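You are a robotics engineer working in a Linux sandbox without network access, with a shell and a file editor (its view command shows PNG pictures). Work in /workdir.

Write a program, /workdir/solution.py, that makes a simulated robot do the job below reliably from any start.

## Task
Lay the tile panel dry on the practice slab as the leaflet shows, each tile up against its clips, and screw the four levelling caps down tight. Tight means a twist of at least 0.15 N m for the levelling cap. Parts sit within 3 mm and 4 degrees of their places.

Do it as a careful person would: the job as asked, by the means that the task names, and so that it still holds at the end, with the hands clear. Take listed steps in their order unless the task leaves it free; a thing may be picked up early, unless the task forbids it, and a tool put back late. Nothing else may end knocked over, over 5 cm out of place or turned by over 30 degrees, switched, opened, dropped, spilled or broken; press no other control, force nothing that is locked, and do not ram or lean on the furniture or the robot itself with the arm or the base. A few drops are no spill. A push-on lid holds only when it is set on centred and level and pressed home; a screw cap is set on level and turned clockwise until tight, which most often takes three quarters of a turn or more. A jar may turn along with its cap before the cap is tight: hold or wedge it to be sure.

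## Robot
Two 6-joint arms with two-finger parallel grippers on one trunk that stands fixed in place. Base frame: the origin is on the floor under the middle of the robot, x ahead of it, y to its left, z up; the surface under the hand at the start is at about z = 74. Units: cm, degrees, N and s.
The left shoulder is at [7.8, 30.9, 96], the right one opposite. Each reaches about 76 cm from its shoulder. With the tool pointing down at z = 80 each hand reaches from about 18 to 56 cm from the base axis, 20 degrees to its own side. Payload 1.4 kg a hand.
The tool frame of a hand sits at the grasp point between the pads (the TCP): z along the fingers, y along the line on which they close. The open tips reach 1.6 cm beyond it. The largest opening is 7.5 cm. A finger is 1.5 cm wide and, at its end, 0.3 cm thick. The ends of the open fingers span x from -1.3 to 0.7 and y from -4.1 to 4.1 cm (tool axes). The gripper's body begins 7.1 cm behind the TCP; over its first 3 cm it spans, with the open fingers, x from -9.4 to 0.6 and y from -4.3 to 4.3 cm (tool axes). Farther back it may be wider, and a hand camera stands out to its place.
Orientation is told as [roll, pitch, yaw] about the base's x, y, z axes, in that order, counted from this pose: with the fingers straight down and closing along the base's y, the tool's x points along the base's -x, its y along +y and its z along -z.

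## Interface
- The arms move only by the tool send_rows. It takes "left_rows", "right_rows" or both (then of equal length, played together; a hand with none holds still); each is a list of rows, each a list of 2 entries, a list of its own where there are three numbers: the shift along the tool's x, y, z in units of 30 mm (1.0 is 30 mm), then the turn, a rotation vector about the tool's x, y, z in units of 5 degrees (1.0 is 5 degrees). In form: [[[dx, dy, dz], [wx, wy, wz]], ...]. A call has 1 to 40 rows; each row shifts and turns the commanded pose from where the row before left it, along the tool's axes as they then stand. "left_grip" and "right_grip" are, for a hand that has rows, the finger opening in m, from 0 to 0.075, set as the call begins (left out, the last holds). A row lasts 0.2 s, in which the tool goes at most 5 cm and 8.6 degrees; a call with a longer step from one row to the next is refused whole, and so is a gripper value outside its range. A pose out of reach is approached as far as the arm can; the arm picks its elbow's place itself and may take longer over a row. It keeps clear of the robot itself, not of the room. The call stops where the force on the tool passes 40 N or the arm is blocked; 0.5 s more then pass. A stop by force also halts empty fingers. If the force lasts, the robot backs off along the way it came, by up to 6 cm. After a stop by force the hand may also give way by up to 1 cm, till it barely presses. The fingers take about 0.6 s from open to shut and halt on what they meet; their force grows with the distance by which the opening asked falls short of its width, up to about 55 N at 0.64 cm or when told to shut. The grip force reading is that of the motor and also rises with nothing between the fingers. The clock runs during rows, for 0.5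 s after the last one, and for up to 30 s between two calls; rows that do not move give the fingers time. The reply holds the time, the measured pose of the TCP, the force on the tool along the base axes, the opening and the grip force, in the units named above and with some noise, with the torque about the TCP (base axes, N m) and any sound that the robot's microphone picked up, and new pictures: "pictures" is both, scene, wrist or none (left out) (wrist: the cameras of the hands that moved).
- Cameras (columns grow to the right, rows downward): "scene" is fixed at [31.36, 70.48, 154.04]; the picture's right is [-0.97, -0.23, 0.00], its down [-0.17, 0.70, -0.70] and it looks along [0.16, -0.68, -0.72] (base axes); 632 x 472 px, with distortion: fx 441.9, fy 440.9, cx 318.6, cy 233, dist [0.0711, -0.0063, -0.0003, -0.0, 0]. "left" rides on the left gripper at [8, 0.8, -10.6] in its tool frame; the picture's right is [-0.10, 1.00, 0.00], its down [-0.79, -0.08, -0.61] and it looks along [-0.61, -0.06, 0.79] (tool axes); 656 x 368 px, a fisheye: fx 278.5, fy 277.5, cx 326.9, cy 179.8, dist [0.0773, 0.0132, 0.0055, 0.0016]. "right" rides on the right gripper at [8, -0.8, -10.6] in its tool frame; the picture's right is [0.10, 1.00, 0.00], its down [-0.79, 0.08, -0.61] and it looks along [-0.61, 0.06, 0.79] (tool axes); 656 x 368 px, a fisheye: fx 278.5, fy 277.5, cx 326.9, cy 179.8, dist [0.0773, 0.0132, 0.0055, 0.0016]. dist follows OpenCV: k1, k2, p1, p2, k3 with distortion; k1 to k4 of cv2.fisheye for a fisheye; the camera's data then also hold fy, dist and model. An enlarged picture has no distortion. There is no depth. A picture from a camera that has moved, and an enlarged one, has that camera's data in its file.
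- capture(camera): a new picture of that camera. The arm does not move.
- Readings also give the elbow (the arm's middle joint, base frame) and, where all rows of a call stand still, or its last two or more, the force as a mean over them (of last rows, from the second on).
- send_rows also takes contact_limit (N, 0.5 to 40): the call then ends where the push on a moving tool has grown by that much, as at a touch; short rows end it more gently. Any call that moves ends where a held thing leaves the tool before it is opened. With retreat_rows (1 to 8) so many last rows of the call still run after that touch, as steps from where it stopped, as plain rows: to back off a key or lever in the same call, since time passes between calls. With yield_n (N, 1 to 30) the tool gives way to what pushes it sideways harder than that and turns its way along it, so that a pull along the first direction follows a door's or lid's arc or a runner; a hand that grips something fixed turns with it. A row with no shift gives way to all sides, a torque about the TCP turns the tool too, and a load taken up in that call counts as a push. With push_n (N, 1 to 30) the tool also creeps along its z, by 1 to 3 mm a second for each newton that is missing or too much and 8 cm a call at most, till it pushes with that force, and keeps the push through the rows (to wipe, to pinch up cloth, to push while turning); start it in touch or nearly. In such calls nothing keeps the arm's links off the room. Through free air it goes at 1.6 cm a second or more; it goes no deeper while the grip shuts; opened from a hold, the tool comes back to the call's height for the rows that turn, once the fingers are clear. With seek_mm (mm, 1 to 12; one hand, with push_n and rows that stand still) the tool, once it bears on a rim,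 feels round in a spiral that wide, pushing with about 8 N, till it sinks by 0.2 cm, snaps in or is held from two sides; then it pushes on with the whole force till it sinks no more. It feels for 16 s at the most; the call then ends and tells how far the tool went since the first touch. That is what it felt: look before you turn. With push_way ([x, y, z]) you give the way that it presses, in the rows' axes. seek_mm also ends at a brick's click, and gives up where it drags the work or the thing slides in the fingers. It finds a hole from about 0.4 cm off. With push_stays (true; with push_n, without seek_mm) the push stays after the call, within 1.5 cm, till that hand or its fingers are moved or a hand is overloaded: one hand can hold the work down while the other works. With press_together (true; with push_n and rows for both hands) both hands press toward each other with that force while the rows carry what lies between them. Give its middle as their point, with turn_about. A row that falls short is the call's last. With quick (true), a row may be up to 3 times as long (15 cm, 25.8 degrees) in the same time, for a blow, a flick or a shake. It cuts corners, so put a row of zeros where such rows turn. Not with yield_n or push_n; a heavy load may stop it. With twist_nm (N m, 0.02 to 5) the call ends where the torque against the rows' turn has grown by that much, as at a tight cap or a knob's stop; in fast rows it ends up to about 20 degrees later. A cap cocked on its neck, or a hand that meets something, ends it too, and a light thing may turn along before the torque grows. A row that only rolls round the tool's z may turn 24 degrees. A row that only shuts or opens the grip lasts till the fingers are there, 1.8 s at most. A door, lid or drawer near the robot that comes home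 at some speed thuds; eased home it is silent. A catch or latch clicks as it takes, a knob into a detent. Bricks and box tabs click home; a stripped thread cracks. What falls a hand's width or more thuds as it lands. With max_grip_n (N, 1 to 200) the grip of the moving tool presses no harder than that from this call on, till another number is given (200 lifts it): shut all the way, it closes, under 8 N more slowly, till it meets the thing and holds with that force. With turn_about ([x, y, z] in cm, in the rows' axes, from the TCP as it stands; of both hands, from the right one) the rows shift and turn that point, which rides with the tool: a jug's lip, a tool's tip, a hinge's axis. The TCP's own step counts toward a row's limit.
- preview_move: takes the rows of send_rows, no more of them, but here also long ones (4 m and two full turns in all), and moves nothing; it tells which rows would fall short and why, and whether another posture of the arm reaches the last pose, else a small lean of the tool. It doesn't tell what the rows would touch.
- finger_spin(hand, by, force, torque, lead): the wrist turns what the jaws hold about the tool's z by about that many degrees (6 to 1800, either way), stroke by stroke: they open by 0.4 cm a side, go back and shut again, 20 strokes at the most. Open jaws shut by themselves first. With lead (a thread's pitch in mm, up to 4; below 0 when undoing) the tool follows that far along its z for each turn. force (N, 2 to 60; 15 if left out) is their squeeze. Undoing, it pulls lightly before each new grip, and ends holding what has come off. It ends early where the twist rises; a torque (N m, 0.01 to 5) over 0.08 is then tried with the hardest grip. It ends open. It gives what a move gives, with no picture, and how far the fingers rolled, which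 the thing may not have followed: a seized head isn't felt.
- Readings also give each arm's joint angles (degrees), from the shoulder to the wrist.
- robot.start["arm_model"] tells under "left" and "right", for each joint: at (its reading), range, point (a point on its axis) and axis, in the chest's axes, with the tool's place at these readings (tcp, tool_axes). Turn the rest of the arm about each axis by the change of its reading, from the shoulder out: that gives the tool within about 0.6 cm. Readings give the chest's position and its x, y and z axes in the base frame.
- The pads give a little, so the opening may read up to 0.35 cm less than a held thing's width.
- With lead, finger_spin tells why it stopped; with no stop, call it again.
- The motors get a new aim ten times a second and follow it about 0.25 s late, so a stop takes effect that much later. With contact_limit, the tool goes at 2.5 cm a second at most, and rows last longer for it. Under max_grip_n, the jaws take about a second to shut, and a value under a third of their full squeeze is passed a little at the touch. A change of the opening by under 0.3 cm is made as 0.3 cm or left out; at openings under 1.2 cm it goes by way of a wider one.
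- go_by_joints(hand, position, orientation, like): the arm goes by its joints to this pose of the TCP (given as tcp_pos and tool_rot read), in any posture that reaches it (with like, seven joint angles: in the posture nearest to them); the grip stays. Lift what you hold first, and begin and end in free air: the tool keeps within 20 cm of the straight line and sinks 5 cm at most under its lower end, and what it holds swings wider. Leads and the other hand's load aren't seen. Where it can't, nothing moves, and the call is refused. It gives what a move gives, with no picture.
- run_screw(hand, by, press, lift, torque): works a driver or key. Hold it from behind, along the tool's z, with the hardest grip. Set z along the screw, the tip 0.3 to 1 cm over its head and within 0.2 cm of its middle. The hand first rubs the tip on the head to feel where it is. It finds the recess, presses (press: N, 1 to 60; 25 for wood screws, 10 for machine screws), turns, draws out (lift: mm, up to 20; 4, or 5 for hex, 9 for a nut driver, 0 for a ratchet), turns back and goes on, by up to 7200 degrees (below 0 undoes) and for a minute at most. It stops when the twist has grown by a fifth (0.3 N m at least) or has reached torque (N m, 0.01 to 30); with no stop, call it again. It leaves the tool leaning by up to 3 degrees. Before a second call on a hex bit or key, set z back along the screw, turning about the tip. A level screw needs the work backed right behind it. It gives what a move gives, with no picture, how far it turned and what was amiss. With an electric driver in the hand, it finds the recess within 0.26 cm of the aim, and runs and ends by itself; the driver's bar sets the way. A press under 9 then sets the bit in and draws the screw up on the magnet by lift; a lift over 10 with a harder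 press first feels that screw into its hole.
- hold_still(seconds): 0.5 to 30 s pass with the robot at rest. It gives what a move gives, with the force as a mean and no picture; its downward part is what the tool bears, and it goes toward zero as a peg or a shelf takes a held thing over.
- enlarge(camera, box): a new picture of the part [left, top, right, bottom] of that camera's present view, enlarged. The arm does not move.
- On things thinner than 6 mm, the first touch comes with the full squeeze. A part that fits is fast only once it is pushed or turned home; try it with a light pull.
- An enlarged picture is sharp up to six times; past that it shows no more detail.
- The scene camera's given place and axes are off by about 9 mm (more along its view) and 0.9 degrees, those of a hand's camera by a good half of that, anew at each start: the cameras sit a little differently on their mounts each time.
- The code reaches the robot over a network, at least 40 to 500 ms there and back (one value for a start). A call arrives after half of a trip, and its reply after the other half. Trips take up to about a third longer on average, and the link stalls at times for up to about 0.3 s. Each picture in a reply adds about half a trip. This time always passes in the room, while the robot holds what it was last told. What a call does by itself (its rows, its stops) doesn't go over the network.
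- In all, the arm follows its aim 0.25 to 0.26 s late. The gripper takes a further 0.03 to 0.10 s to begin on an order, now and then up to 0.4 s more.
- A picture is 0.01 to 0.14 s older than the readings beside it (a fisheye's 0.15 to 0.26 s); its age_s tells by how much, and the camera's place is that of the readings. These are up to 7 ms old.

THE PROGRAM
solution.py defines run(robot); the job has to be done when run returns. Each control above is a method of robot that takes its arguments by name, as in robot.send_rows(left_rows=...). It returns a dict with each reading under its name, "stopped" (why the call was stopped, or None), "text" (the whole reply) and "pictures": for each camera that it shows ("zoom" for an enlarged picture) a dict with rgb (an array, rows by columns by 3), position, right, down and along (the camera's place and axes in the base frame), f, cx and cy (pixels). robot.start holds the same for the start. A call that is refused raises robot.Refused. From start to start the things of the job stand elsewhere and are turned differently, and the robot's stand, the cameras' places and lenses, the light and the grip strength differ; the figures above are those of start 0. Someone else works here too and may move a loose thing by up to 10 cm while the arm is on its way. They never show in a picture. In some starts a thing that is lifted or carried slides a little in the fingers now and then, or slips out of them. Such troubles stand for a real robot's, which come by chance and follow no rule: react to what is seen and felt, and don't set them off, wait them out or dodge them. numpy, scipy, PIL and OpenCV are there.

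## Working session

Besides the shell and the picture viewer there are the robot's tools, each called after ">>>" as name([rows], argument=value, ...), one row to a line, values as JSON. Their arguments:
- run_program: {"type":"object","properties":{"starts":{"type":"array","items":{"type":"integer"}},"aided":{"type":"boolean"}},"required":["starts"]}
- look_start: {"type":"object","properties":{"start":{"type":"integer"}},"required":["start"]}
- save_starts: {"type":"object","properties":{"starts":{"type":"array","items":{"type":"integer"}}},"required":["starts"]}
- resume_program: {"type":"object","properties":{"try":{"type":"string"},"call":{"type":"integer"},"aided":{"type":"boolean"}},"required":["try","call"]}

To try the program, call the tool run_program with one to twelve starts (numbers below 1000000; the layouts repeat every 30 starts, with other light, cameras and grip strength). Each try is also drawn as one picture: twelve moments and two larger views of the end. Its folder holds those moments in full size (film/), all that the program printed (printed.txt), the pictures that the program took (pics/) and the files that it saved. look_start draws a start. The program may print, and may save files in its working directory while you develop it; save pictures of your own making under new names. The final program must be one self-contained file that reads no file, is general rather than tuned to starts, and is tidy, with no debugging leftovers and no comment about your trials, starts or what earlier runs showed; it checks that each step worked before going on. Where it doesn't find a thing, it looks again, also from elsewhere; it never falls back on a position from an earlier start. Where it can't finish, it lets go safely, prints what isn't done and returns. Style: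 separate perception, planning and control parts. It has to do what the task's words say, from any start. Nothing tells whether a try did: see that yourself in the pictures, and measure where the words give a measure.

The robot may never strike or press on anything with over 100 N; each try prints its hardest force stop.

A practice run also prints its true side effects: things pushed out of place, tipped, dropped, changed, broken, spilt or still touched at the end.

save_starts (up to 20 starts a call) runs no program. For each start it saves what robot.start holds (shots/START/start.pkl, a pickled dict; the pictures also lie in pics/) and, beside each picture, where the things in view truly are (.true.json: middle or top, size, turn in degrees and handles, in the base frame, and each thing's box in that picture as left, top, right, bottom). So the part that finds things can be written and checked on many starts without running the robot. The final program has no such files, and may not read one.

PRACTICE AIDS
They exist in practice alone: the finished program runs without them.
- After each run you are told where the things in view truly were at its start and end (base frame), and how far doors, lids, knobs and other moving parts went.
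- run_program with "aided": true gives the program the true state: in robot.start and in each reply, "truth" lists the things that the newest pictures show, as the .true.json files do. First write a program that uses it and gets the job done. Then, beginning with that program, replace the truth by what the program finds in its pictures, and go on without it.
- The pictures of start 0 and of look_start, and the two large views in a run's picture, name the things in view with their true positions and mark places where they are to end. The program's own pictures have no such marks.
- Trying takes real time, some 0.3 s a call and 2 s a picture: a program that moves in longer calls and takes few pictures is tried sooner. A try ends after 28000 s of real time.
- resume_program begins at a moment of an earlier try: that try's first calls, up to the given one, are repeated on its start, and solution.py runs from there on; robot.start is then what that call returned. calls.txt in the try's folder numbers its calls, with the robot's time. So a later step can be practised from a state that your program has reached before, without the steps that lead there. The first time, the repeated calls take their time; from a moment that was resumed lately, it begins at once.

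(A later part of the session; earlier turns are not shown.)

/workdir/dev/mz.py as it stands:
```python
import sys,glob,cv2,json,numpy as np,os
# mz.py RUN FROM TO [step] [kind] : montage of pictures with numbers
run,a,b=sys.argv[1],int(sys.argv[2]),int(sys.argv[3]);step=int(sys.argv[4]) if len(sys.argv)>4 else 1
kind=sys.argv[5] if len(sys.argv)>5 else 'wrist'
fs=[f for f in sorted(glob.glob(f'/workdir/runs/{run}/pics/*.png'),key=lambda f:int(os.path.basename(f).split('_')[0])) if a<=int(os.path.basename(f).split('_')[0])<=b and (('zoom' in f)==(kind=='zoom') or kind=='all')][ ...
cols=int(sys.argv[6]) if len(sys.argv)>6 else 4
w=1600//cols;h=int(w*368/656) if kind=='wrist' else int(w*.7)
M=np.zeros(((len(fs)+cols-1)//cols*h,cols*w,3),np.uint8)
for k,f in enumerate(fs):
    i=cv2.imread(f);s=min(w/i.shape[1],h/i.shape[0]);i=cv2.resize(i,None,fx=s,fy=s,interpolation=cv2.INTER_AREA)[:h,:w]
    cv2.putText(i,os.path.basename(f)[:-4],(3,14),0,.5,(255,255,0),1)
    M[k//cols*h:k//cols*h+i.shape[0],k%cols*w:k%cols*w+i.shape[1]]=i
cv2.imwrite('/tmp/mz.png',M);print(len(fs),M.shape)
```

View /tmp/mz.png

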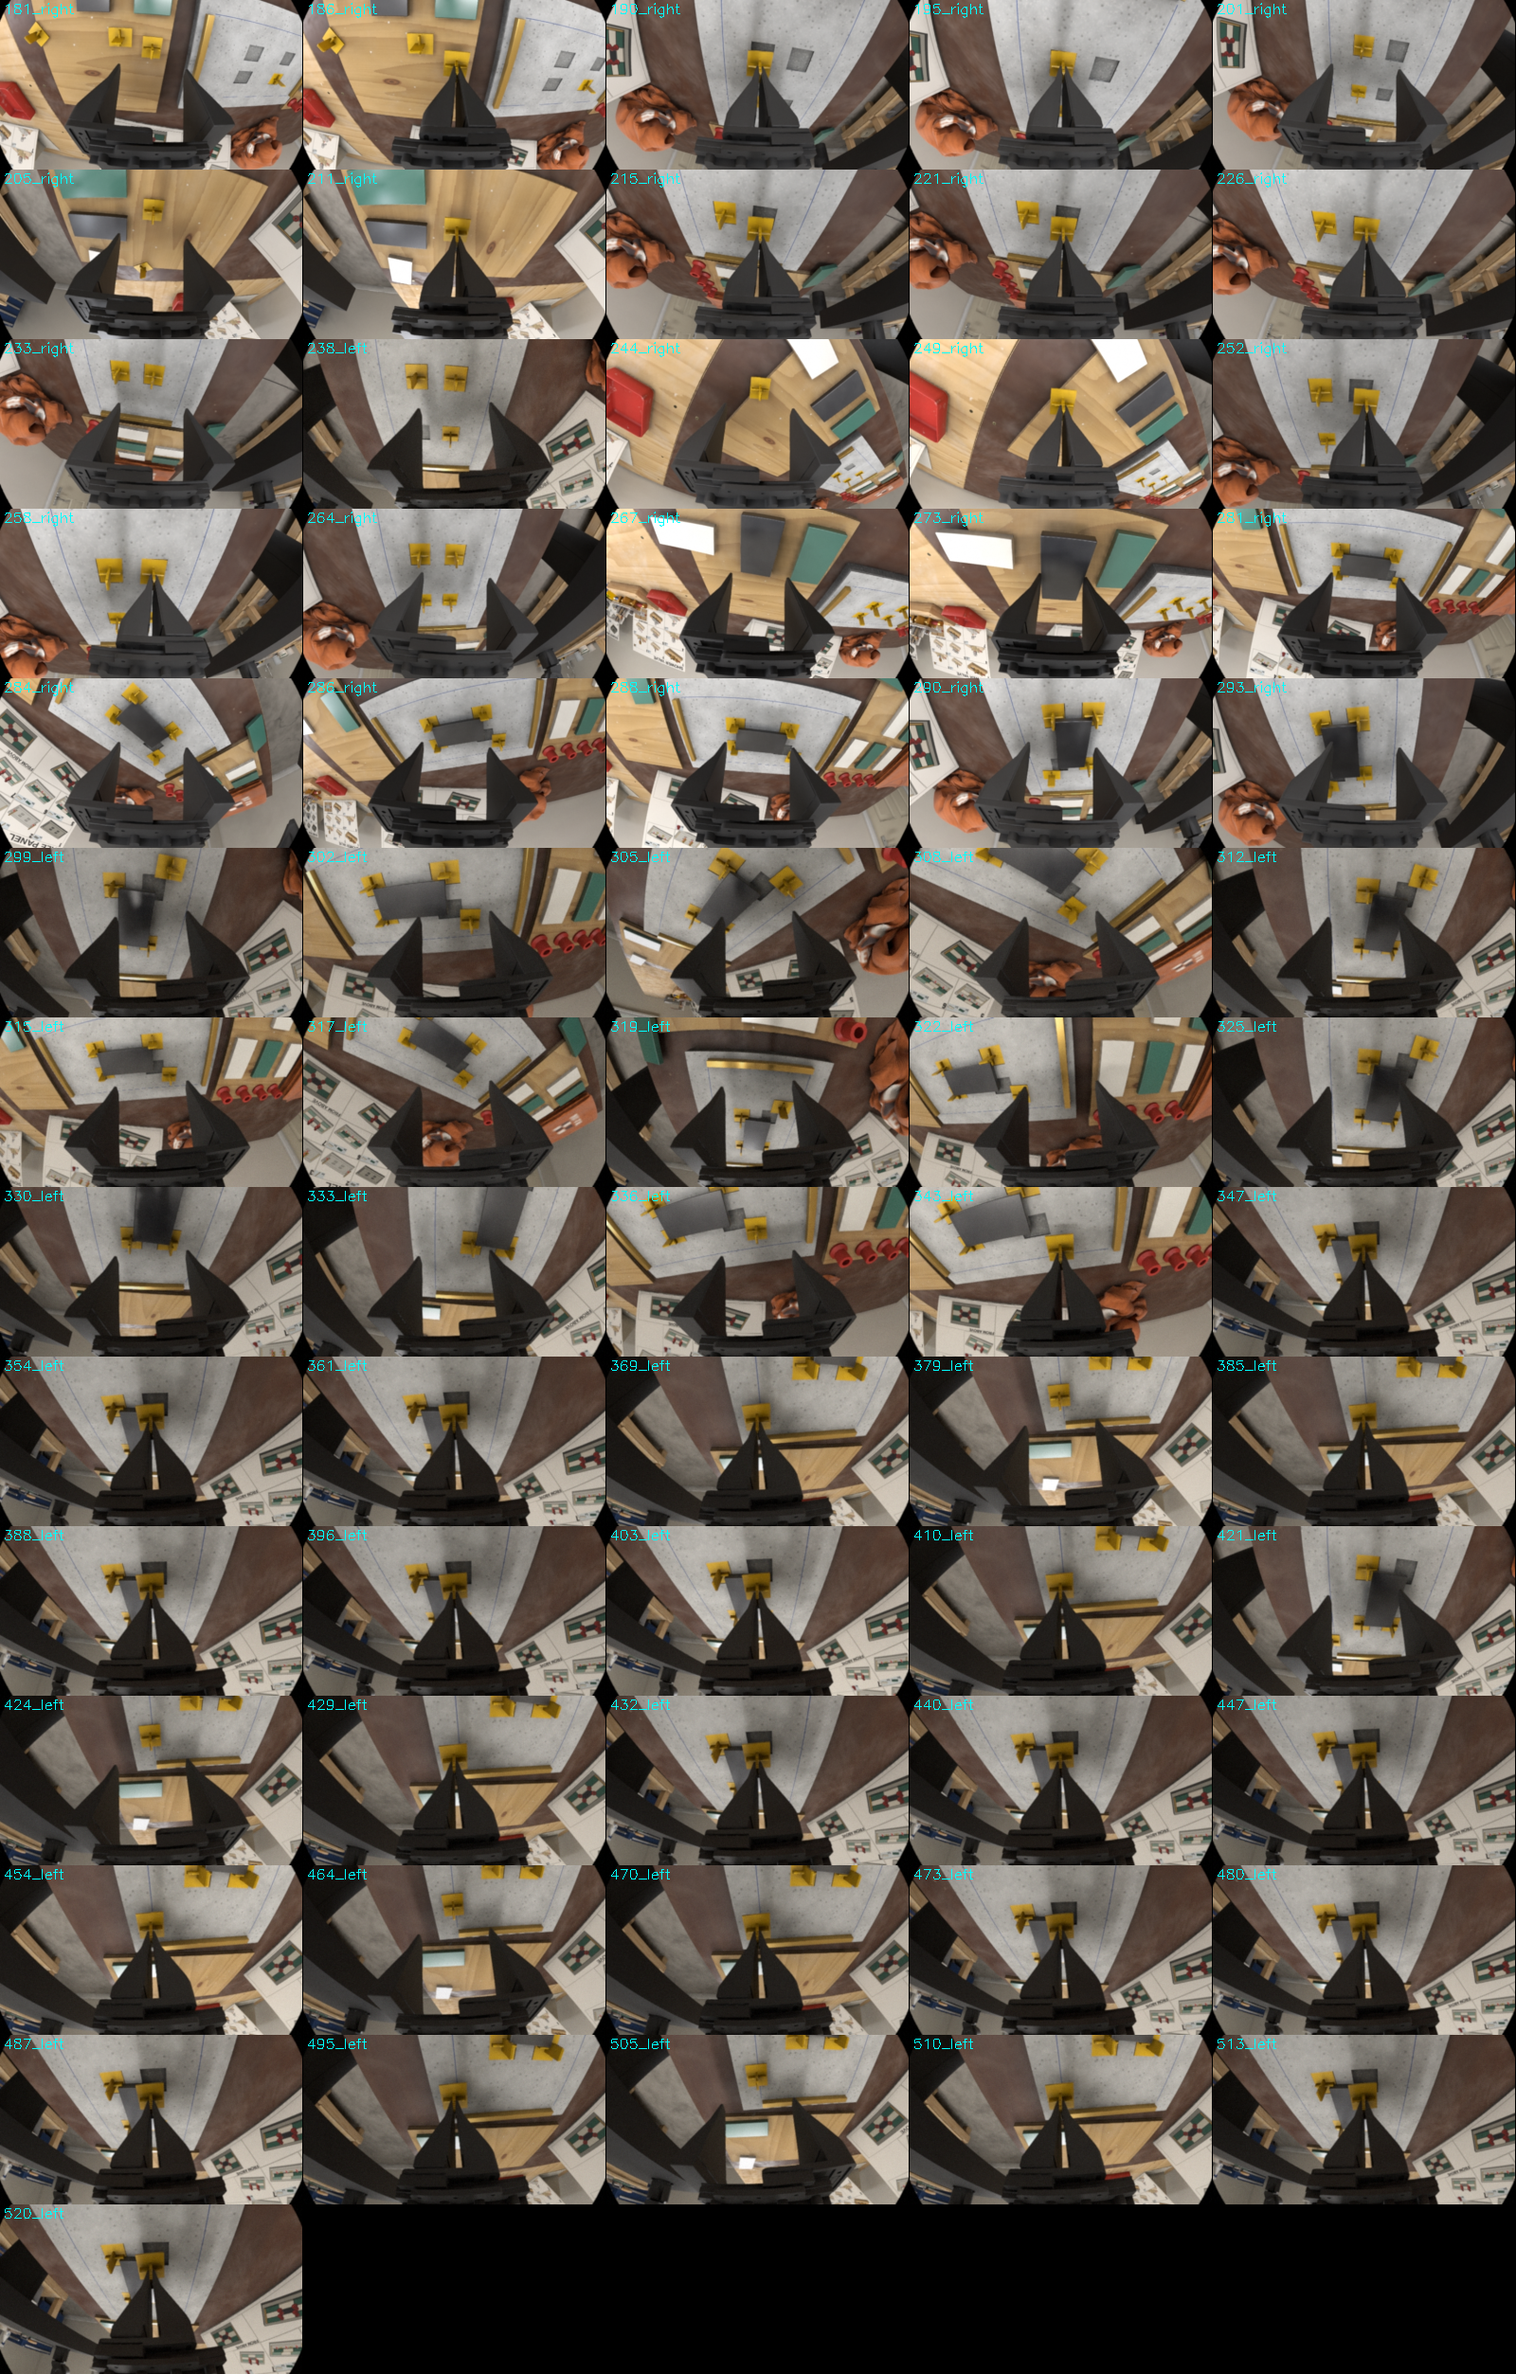

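```bash
cd /workdir; python3 dev/mz.py 023_start221 262 300 1 all 4; cp /tmp/mz.png /tmp/mz1.png; grep -n "" runs/023_start221/calls.txt | sed -n 255,285p | cut -d: -f2- | tr '\n' ';'; ls runs/023_start221/pics | grep png | sed 's/.png//' | sort -n | awk -F_ '$1>=260 && $1<=300' | tr '\n' ' '; cat dev/src/70_arm.py
```

```text
16 (1120, 1600, 3)
255 462.7 s go_by_joints;256 466.8 s send_rows;257 467.7 s send_rows;258 467.9 s enlarge;259 471.7 s send_rows;260 472.5 s send_rows;261 472.8 s enlarge;262 475.9 s send_rows;263 476.8 s send_rows;264 477.0 s enlarge;265 481.3 s send_rows;266 482.1 s send_rows;267 482.3 s enlarge;268 488.0 s send_rows;269 488.9 s send_rows;270 489.1 s enlarge;271 492.9 s send_rows;272 493.8 s send_rows;273 496.8 s send_rows;274 497.7 s send_rows;275 503.4 s send_rows;276 504.2 s send_rows;277 504.5 s enlarge;278 508.1 s send_rows;279 509.0 s send_rows;280 509.2 s enlarge;281 513.1 s send_rows;282 513.9 s send_rows;283 514.1 s enlarge;284 515.1 s go_by_joints;285 517.0 s send_rows;264_right 265_zoom 267_right 268_zoom 273_right 274_zoom 281_right 284_right 286_right 288_right 290_right 291_zoom 293_right 294_zoom 299_left 300_zoom 

# =============================================================================
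# Control: moving a soft arm whose joints stick
# =============================================================================

ROW_SHIFT, ROW_TURN, MOST_ROWS = 3.0, 5.0, 40
OUT_OF_REACH = "out of reach"
JOINT_STIFFNESS = np.array([0.7, 1.4, 1.4, 0.11, 0.11, 0.11])


def read_pose(reply, hand):
    rotation = Rotation.from_euler("xyz", reply[hand + "_tool_rot"], degrees=True).as_matrix()
    return pose(reply[hand + "_tcp_pos"], rotation @ FINGERS_DOWN)


def eased(count):
    """Shares of a way for that many rows, starting and ending gently."""
    speeds = np.minimum(np.minimum(np.arange(1, count + 1), np.arange(count, 0, -1)), 3)
    return np.cumsum(speeds) / speeds.sum()


class Stopped(Exception):
    """The robot has ended a move by itself: the hand met something, or lost what it held."""


class Lag:
    """By how many degrees each joint trails its command, learnt by a Kalman filter for each.

    The terms are a middle, the friction against either way, the growth of both with the lever of
    the hand's weight, and the sag under a load."""

    USUAL = [(0.03, -0.13, -0.38, 0.08, -0.03, 0.03), (0.35, 1.47, 0.9, 0.75, 0.7, 0.63),
             (0.0, -0.1, 0.0, 0.0, 0.35, 0.0), (0.0, 0.28, 0.0, 0.15, 0.0, 0.0), (1.0,) * 6]
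    SIGMAS = [(0.1, 0.12, 0.22, 0.15, 0.07, 0.1), (0.05, 0.07, 0.1, 0.1, 0.05, 0.06),
              (0.0, 0.1, 0.25, 0.2, 0.15, 0.0), (0.0, 0.05, 0.2, 0.1, 0.05, 0.0), (0.35,) * 6]
    SCATTER = np.array([0.12, 0.22, 0.33, 0.26, 0.13, 0.14])

    def __init__(self):
        self.weights = np.array(self.USUAL).T
        self.spread = np.array([np.diag(sigmas ** 2) for sigmas in np.array(self.SIGMAS).T])

    @staticmethod
    def terms(directions, levers, sag):
        return np.stack([np.ones(6), directions, levers / 10, directions * levers / 10, sag], 1)

    def lead(self, *state):
        return (self.weights * self.terms(*state)).sum(axis=1)

    def learn(self, trails, directions, levers, sag):
        terms = self.terms(directions, levers, sag)
        misfits = trails - (self.weights * terms).sum(axis=1)
        for j in np.flatnonzero(directions):
            shared = self.spread[j] @ terms[j]
            expected = terms[j] @ shared + self.SCATTER[j] ** 2
            gain = shared / max(expected, misfits[j] ** 2 / 6)
            self.weights[j] += gain * misfits[j]
            self.spread[j] -= np.outer(gain, shared)


class Arm:
    """One arm. It leads its commands by the joints' lag, and by what they give under a force.

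    load is the weight in the hand and its point in the tool frame; bend is the part of the
    command that makes the tool press on something. The command is reckoned from the rows sent,
    and drifts; reckoned counts the calls since it was last set outright."""

    def __init__(self, robot, hand):
        self.robot, self.hand, self.side = robot, hand, 1 if hand == "left" else -1
        start = robot.start
        self.linkage = Linkage(self.side, start["chest position"])
        self.eye = Eye(self.linkage, start["pictures"][hand], read_pose(start, hand))
        self.calibration, self.lag = self.eye.calibration, Lag()
        self.load, self.bend, self.came, self.reckoned = None, np.zeros(6), np.zeros(6), 0
        self.aim = read_pose(start, hand)
        self.joints, self.slack = self.linkage.joints(self.aim), np.zeros(6)
        self._take(start)
        self.goal = self.posture

    @property
    def tool(self):
        return self.calibration.tool(self.joints, self.slack)

    @property
    def posture(self):
        """The joints' readings without their play."""
        return self.joints - self.calibration.play * self.slack

    @property
    def command(self):
        return self.linkage.joints(self.aim)

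    def _take(self, reply):
        """Takes up the readings of a reply; the joints and the tool's pose refine each other."""
        coarse = np.delete(reply[self.hand + "_joint angles"], 2)
        weights = 1 / np.array([0.006] * 3 + [0.03] * 3)
        slope = derivative(self.linkage.tool, coarse) * weights[:, None]
        misfit = twist_between(self.linkage.tool(coarse), read_pose(reply, self.hand)) * weights
        joints = coarse + np.linalg.solve(slope.T @ slope + np.eye(6) / 0.03 ** 2, slope.T @ misfit)
        self.slack = np.clip(self.slack + (joints - self.joints) / self.calibration.play, -1, 1)
        self.calibration.travel(joints - self.joints)
        self.joints, self.opening = joints, reply[self.hand + "_grip_width"]
        self.force, self.moment = np.array(reply[self.hand + "_contact_force"]), np.array(reply[self.hand + "_moment"])  # DEV
        return reply

    def give(self, posture, force, point):
        """By how much the joints give when the tool exerts a force (N) at a point of its own frame."""
        slope = derivative(lambda joints: self.calibration.tool(joints, 0.0) @ pose(point), posture)
        return slope[:3].T @ np.degrees(force) / 100 / JOINT_STIFFNESS

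    def _burden(self, posture):
        """The levers of the hand's weight, and the sag under the load."""
        sag = np.zeros(6) if self.load is None else self.give(posture, UP * self.load[0], self.load[1])
        return self.linkage.levers(posture), sag

    def _rows(self, aims):
        rows = []
        for aim in aims:
            step = inverse(self.aim) @ aim
            shift, spin = step[:3, 3], turn_vector(step[:3, :3])
            parts = max(1, math.ceil(norm(shift) / 4.9), math.ceil(norm(spin) / 8.5))
            for i in range(parts):
                along = turn(spin * i / parts).T @ shift / parts
                rows.append([(along / ROW_SHIFT).tolist(), (spin / parts / ROW_TURN).tolist()])
            self.aim = aim
        return rows

    def send(self, commands, opening=None, **options):
        """Plays joint commands as rows. Gives the last reply."""
        self.came, self.reckoned = np.zeros(6), self.reckoned + 1
        rows = self._rows([self.linkage.tool(np.clip(command, LOWEST_JOINTS + 0.5, HIGHEST_JOINTS - 0.5))
                           for command in commands])
        if opening is not None:
            options[self.hand + "_grip"] = min(max(opening, 0.0), WIDEST_OPENING) / 100
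        for first in range(0, len(rows), MOST_ROWS):
            options[self.hand + "_rows"] = rows[first:first + MOST_ROWS]
            try:
                reply = self._take(self.robot.send_rows(**options))
                reason = reply["stopped"] or (OUT_OF_REACH in reply["text"] and OUT_OF_REACH)
            except self.robot.Refused as refusal:
                reason = f"refused: {refusal}"
            if reason:
                self.take_aim()
                raise Stopped(reason)
        return reply

    def _at_ease(self):
        """The command with which the arm stays where it is and presses on nothing."""
        return self.joints + self.lag.lead(np.zeros(6), *self._burden(self.joints))

    def set_command(self, joints):
        """Sets the command outright, to joint angles near the present ones. Gives whether the robot took it."""
        aim = self.linkage.tool(joints)
        angles = Rotation.from_matrix(aim[:3, :3] @ FINGERS_DOWN).as_euler("xyz", degrees=True)
        before = self.tool  # DEV
        try:
            self._take(self.robot.go_by_joints(hand=self.hand, like=np.insert(self.joints, 2, 0.0).tolist(),
                                               position=aim[:3, 3].tolist(), orientation=angles.tolist()))
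        except self.robot.Refused:
            print("   refused")  # DEV
            return False
        REC.note(tag="sync", hand=self.hand, calls=self.reckoned, jump=twist_between(before, self.tool))  # DEV
        self.aim, self.reckoned = aim, 0
        return True

    def take_aim(self):
        """Sets the command anew where the arm stands. The robot changes it by itself whenever either arm is stopped."""
        joints = np.clip(self._at_ease(), LOWEST_JOINTS + 3, HIGHEST_JOINTS - 3)
        if not any(self.set_command(joints + lift * np.array([0, -1, 0.5, 0, 0, 0])) for lift in (0.0, 0.5, 1.5, 3.0)):
            self.aim, self.reckoned = self.linkage.tool(self.joints), math.inf
        self.goal, self.bend = self.posture, np.zeros(6)

    def cancel_drift(self, calls):
        if self.reckoned >= calls:
            self.set_command(self.command)

    def relax(self):
        """Takes the push out of the arm, so that it stays put when it is freed."""
        self.send([self._at_ease()])
        self.goal, self.bend = self.posture, np.zeros(6)

    def follow(self, postures, speeds, opening=None, press=None, surge=0.0, **options):
        """Moves through the postures, to each at about so many cm a row. Gives the ways the joints last turned.

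        press is a force and its point; it builds up on the way, and the arm then goes on from its
        last goal rather than from where it is, and so keeps its push. Between the first rows and
        the last it presses harder by surge times that force. With a limit on their squeeze among the
        options, the jaws get to their opening before the arm sets out."""
        way = np.array([self.posture if press is None else self.goal, *postures])
        bend = np.zeros(6) if press is None else self.give(way[-1], *press)
        tools = [self.linkage.tool(posture) for posture in way]
        steps = [twist_between(a, b) for a, b in zip(tools, tools[1:])]
        lengths = np.cumsum([0.0] + [max(norm(step[:3]) / speed, norm(step[3:]) / min(4 * speed, 7.5), 1e-6)
                                     for step, speed in zip(steps, np.broadcast_to(speeds, len(steps)))])
        count = math.ceil(max(lengths[-1] + min(lengths[-1], 2), np.abs(bend - self.bend).max() / 0.8))
        shares = np.r_[0, eased(count)]
        timed = np.stack([np.interp(shares * lengths[-1], lengths, angles) for angles in way.T], 1)
        commands, directions, run = self._led(timed)
        commands += self.bend + np.outer(shares, bend - self.bend)
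        for i in range(1, count if surge else 0):
            commands[i] += surge * min(i, count - i, 2) / 2 * self.give(timed[i], *press)
        try:
            self.send([self.command, *commands] if "max_grip_n" in options else commands, opening, **options)
        except Stopped as stop:
            if str(stop) == OUT_OF_REACH and not options:
                self.linkage.barred.append(way[-1])
            raise
        self.goal, self.bend = way[-1], bend
        if press is None:
            self.slack = np.where(run > 1.5, directions, self.slack)
        REC.note(tag="follow", hand=self.hand, q=self.joints, cmd=self.command, goal=self.goal, dirs=directions, run=run, bend=bend, slack=self.slack, load=self.load, press=press, tool=self.tool)  # DEV
        return directions * (run > 1.0)

    def _led(self, timed):
        """Commands that lead each joint along its timed angles. Small turns back are left out."""
        ahead, directions, run = self.command - self.bend - timed[0], np.zeros(6), np.zeros(6)
        commands, held, burden = [], timed[0].copy(), self._burden(timed[-1])
        for i, posture in enumerate(timed[1:], 1):
            coming = np.sign(timed[i:] - timed[i - 1:-1])
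            same_way = np.cumprod(coming == coming[0], axis=0).sum(axis=0)
            stretch = timed[i - 1 + same_way, np.arange(6)] - held
            going = (np.abs(stretch) > 0.08) | (coming[0] == directions)
            going &= (posture - held) * coming[0] > 0
            run = np.where(going, np.where(coming[0] == directions, run, 0) + np.abs(posture - held), run)
            directions = np.where(going, coming[0], directions)
            ahead = np.where(going, self.lag.lead(directions, *burden) + self.calibration.play * directions, ahead)
            if i == 1:
                commands.append(held + ahead)
            held = np.where(going, posture, held)
            commands.append(held + ahead)
        return np.array(commands), directions, run

    def travel(self, postures, speeds, opening=None):
        """Moves through free air, so that the lag can be learnt once the arm has come to rest.
        If it ends far off, the command is not what it was reckoned to be."""
        self.came = self.follow(postures, speeds, opening)
        if norm(twist_between(self.linkage.tool(self.posture), self.linkage.tool(self.goal))[:3]) > 1.0:
            print("   far off", twist_between(self.linkage.tool(self.posture), self.linkage.tool(self.goal)))  # DEV
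            self.take_aim()
            self.follow(postures[-1:], 1.0)

    def glide(self, tools, speeds, opening=None, press=None, **options):
        """Moves the tool along straight lines through some poses."""
        postures, paces = [], []
        start = self.tool if press is None else self.calibration.tool(self.goal, 0.0)
        for a, b, speed in zip([start, *tools], tools, np.broadcast_to(speeds, len(tools))):
            twist = twist_between(a, b)
            count = 1 + int(max(norm(twist[:3]) / 1.5, norm(twist[3:]) / 5))
            postures += [self.calibration.joints(moved(a, twist * (i + 1) / count)) for i in range(count)]
            paces += [speed] * count
        self.follow(postures, paces, opening, press, **options)

    def grip(self, opening, **options):
        self.send([self.command], opening, **options)

    def picture(self):
        """A picture from the hand's camera once the arm has come to rest."""
        came, pictures = self.came, self.send([self.command], pictures="wrist")["pictures"]
        REC.note(tag="lag", hand=self.hand, trail=self.command - self.joints, came=came, burden=self._burden(self.joints), lead=self.lag.lead(came, *self._burden(self.joints)), weights=self.lag.weights.copy())  # DEV
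        self.lag.learn(self.command - self.joints, came, *self._burden(self.joints))
        return (pictures if self.hand in pictures else self.robot.capture(camera=self.hand)["pictures"])[self.hand]

    def look(self, closely=None):
        """Takes a picture and, if points are given, an enlarged one round them."""
        look = self.eye.look([self.picture()], self.joints, self.slack, self.opening)
        if closely is not None:
            self.enlarge(look, closely)
        return look

    def enlarge(self, look, points):
        wide = look.views[0]
        pixels = wide.project(look.in_camera(points))
        half = np.clip(np.ptp(pixels, axis=0).max() / 2 + 12, 60, 150)
        middle = np.clip((pixels.min(axis=0) + pixels.max(axis=0)) / 2, half, wide.size - half)
        box = [int(v) for v in (*(middle - half), *(middle + half))]
        look.views.append(View(self.robot.enlarge(camera=self.hand, box=box)["pictures"]["zoom"], self.eye.grey))
```

View /tmp/mz1.png

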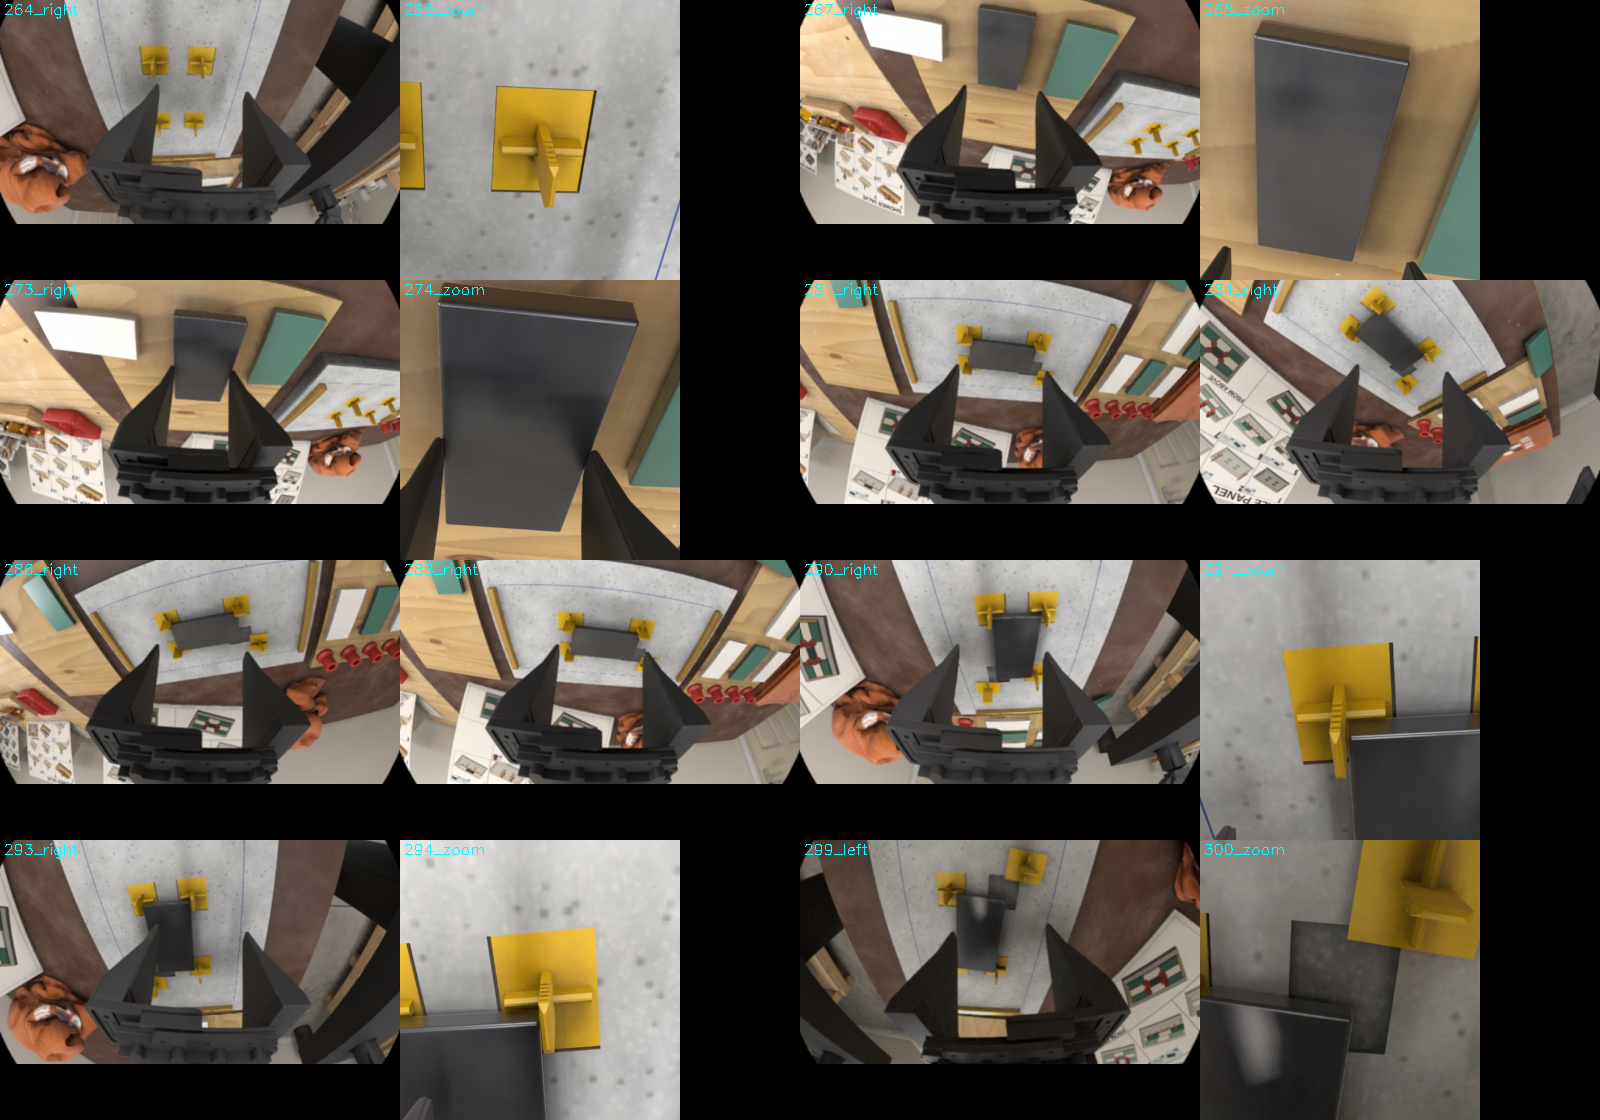

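```bash
cd /workdir; ls runs/023_start215/pics | grep png | grep -v zoom | sed 's/.png//' | sort -n | awk -F_ '$1>=560' | tr '\n' ' ' | sed 's/_left/l/g;s/_right/r/g'; python3 dev/mz.py 023_start215 600 860 1 wrist 5
```

```text
564r 567r 573r 578r 587r 593r 602r 607r 612r 621r 627r 633r 642r 646r 650r 653r 658r 663r 671r 677r 680r 687r 690r 700r 706r 709r 715r 718r 729r 735r 738r 744r 747r 754r 759r 766r 775r 778r 781r 786l 792l 797l 806l 814l 820l 831r 833r 835r 837r 839r 842r 844r 846r 849r 852r 856r 859r 861r 863r 866r 869r 872r 875r 878r 883l 891l 896l 902l 907l 913l 919l 928l 934l 938l 944l 949l 955l 958l 964l 975r 978r 981r 985r 992r 995r 1001r 1004r 1007r 1013r 1016r 1022r 1025r 1035r 1041r 1044r 1050r 1056r 1061r 1067r 1076r 1079r 1082r 1085r 1089r 1092r 1095r 1099r 1101r 1103r 1105r 1108r 1111r 1114r 1118r 1121r 1124r 1133r 1136r 1141r 1144r 1155r 1158r 1161r 1164r 1167r 1170r 1177r 1180r 1183r 1185r 1187r 1189r 1191r 1193r 1195r 1197r 1199r 1201r 1205r 1207r 1209r 1211r 1215l 1217l 1219l 1221l 1223l 1225l 1227l 1229l 1231l 1235r 1238r 1241r 1244r 1247r 1252l 1257l 1263l 1271l 1279l 1285l 1296r 1299r 1302r 1305r 1312r 1315r 1318r 1324r 1327r 1334r 1341r 1344r 51 (1969, 1600, 3)
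```

View /tmp/mz.png

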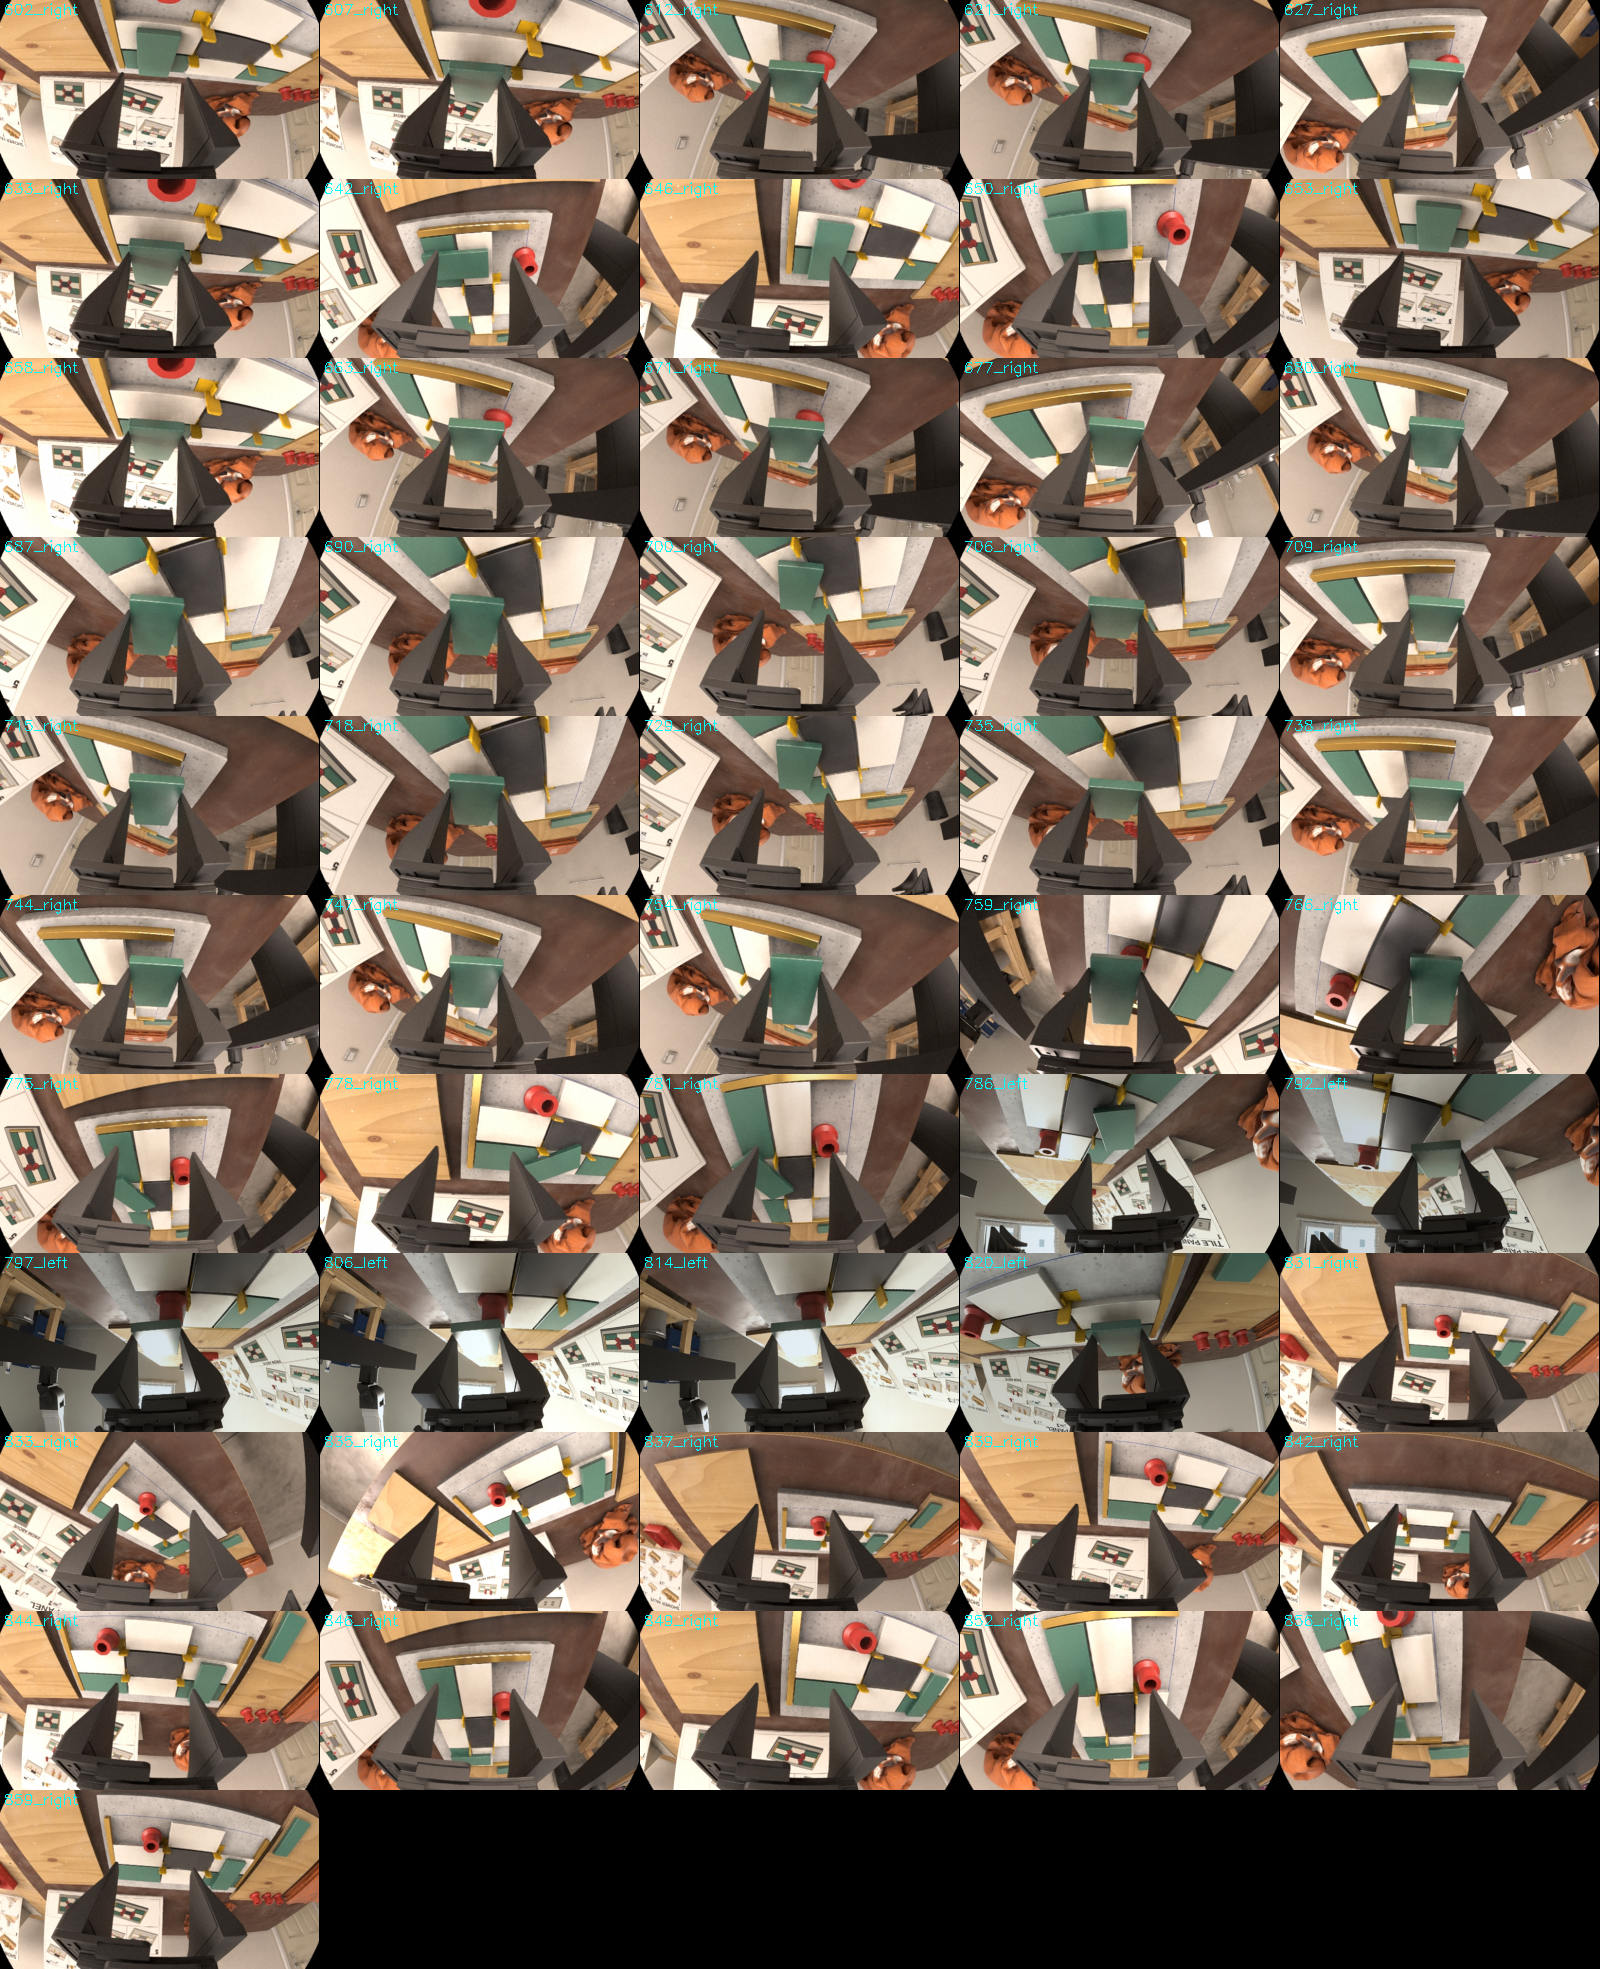

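```bash
cd /workdir; python3 dev/mz.py 023_start215 420 600 1 wrist 5
```

```text
32 (1253, 1600, 3)
```

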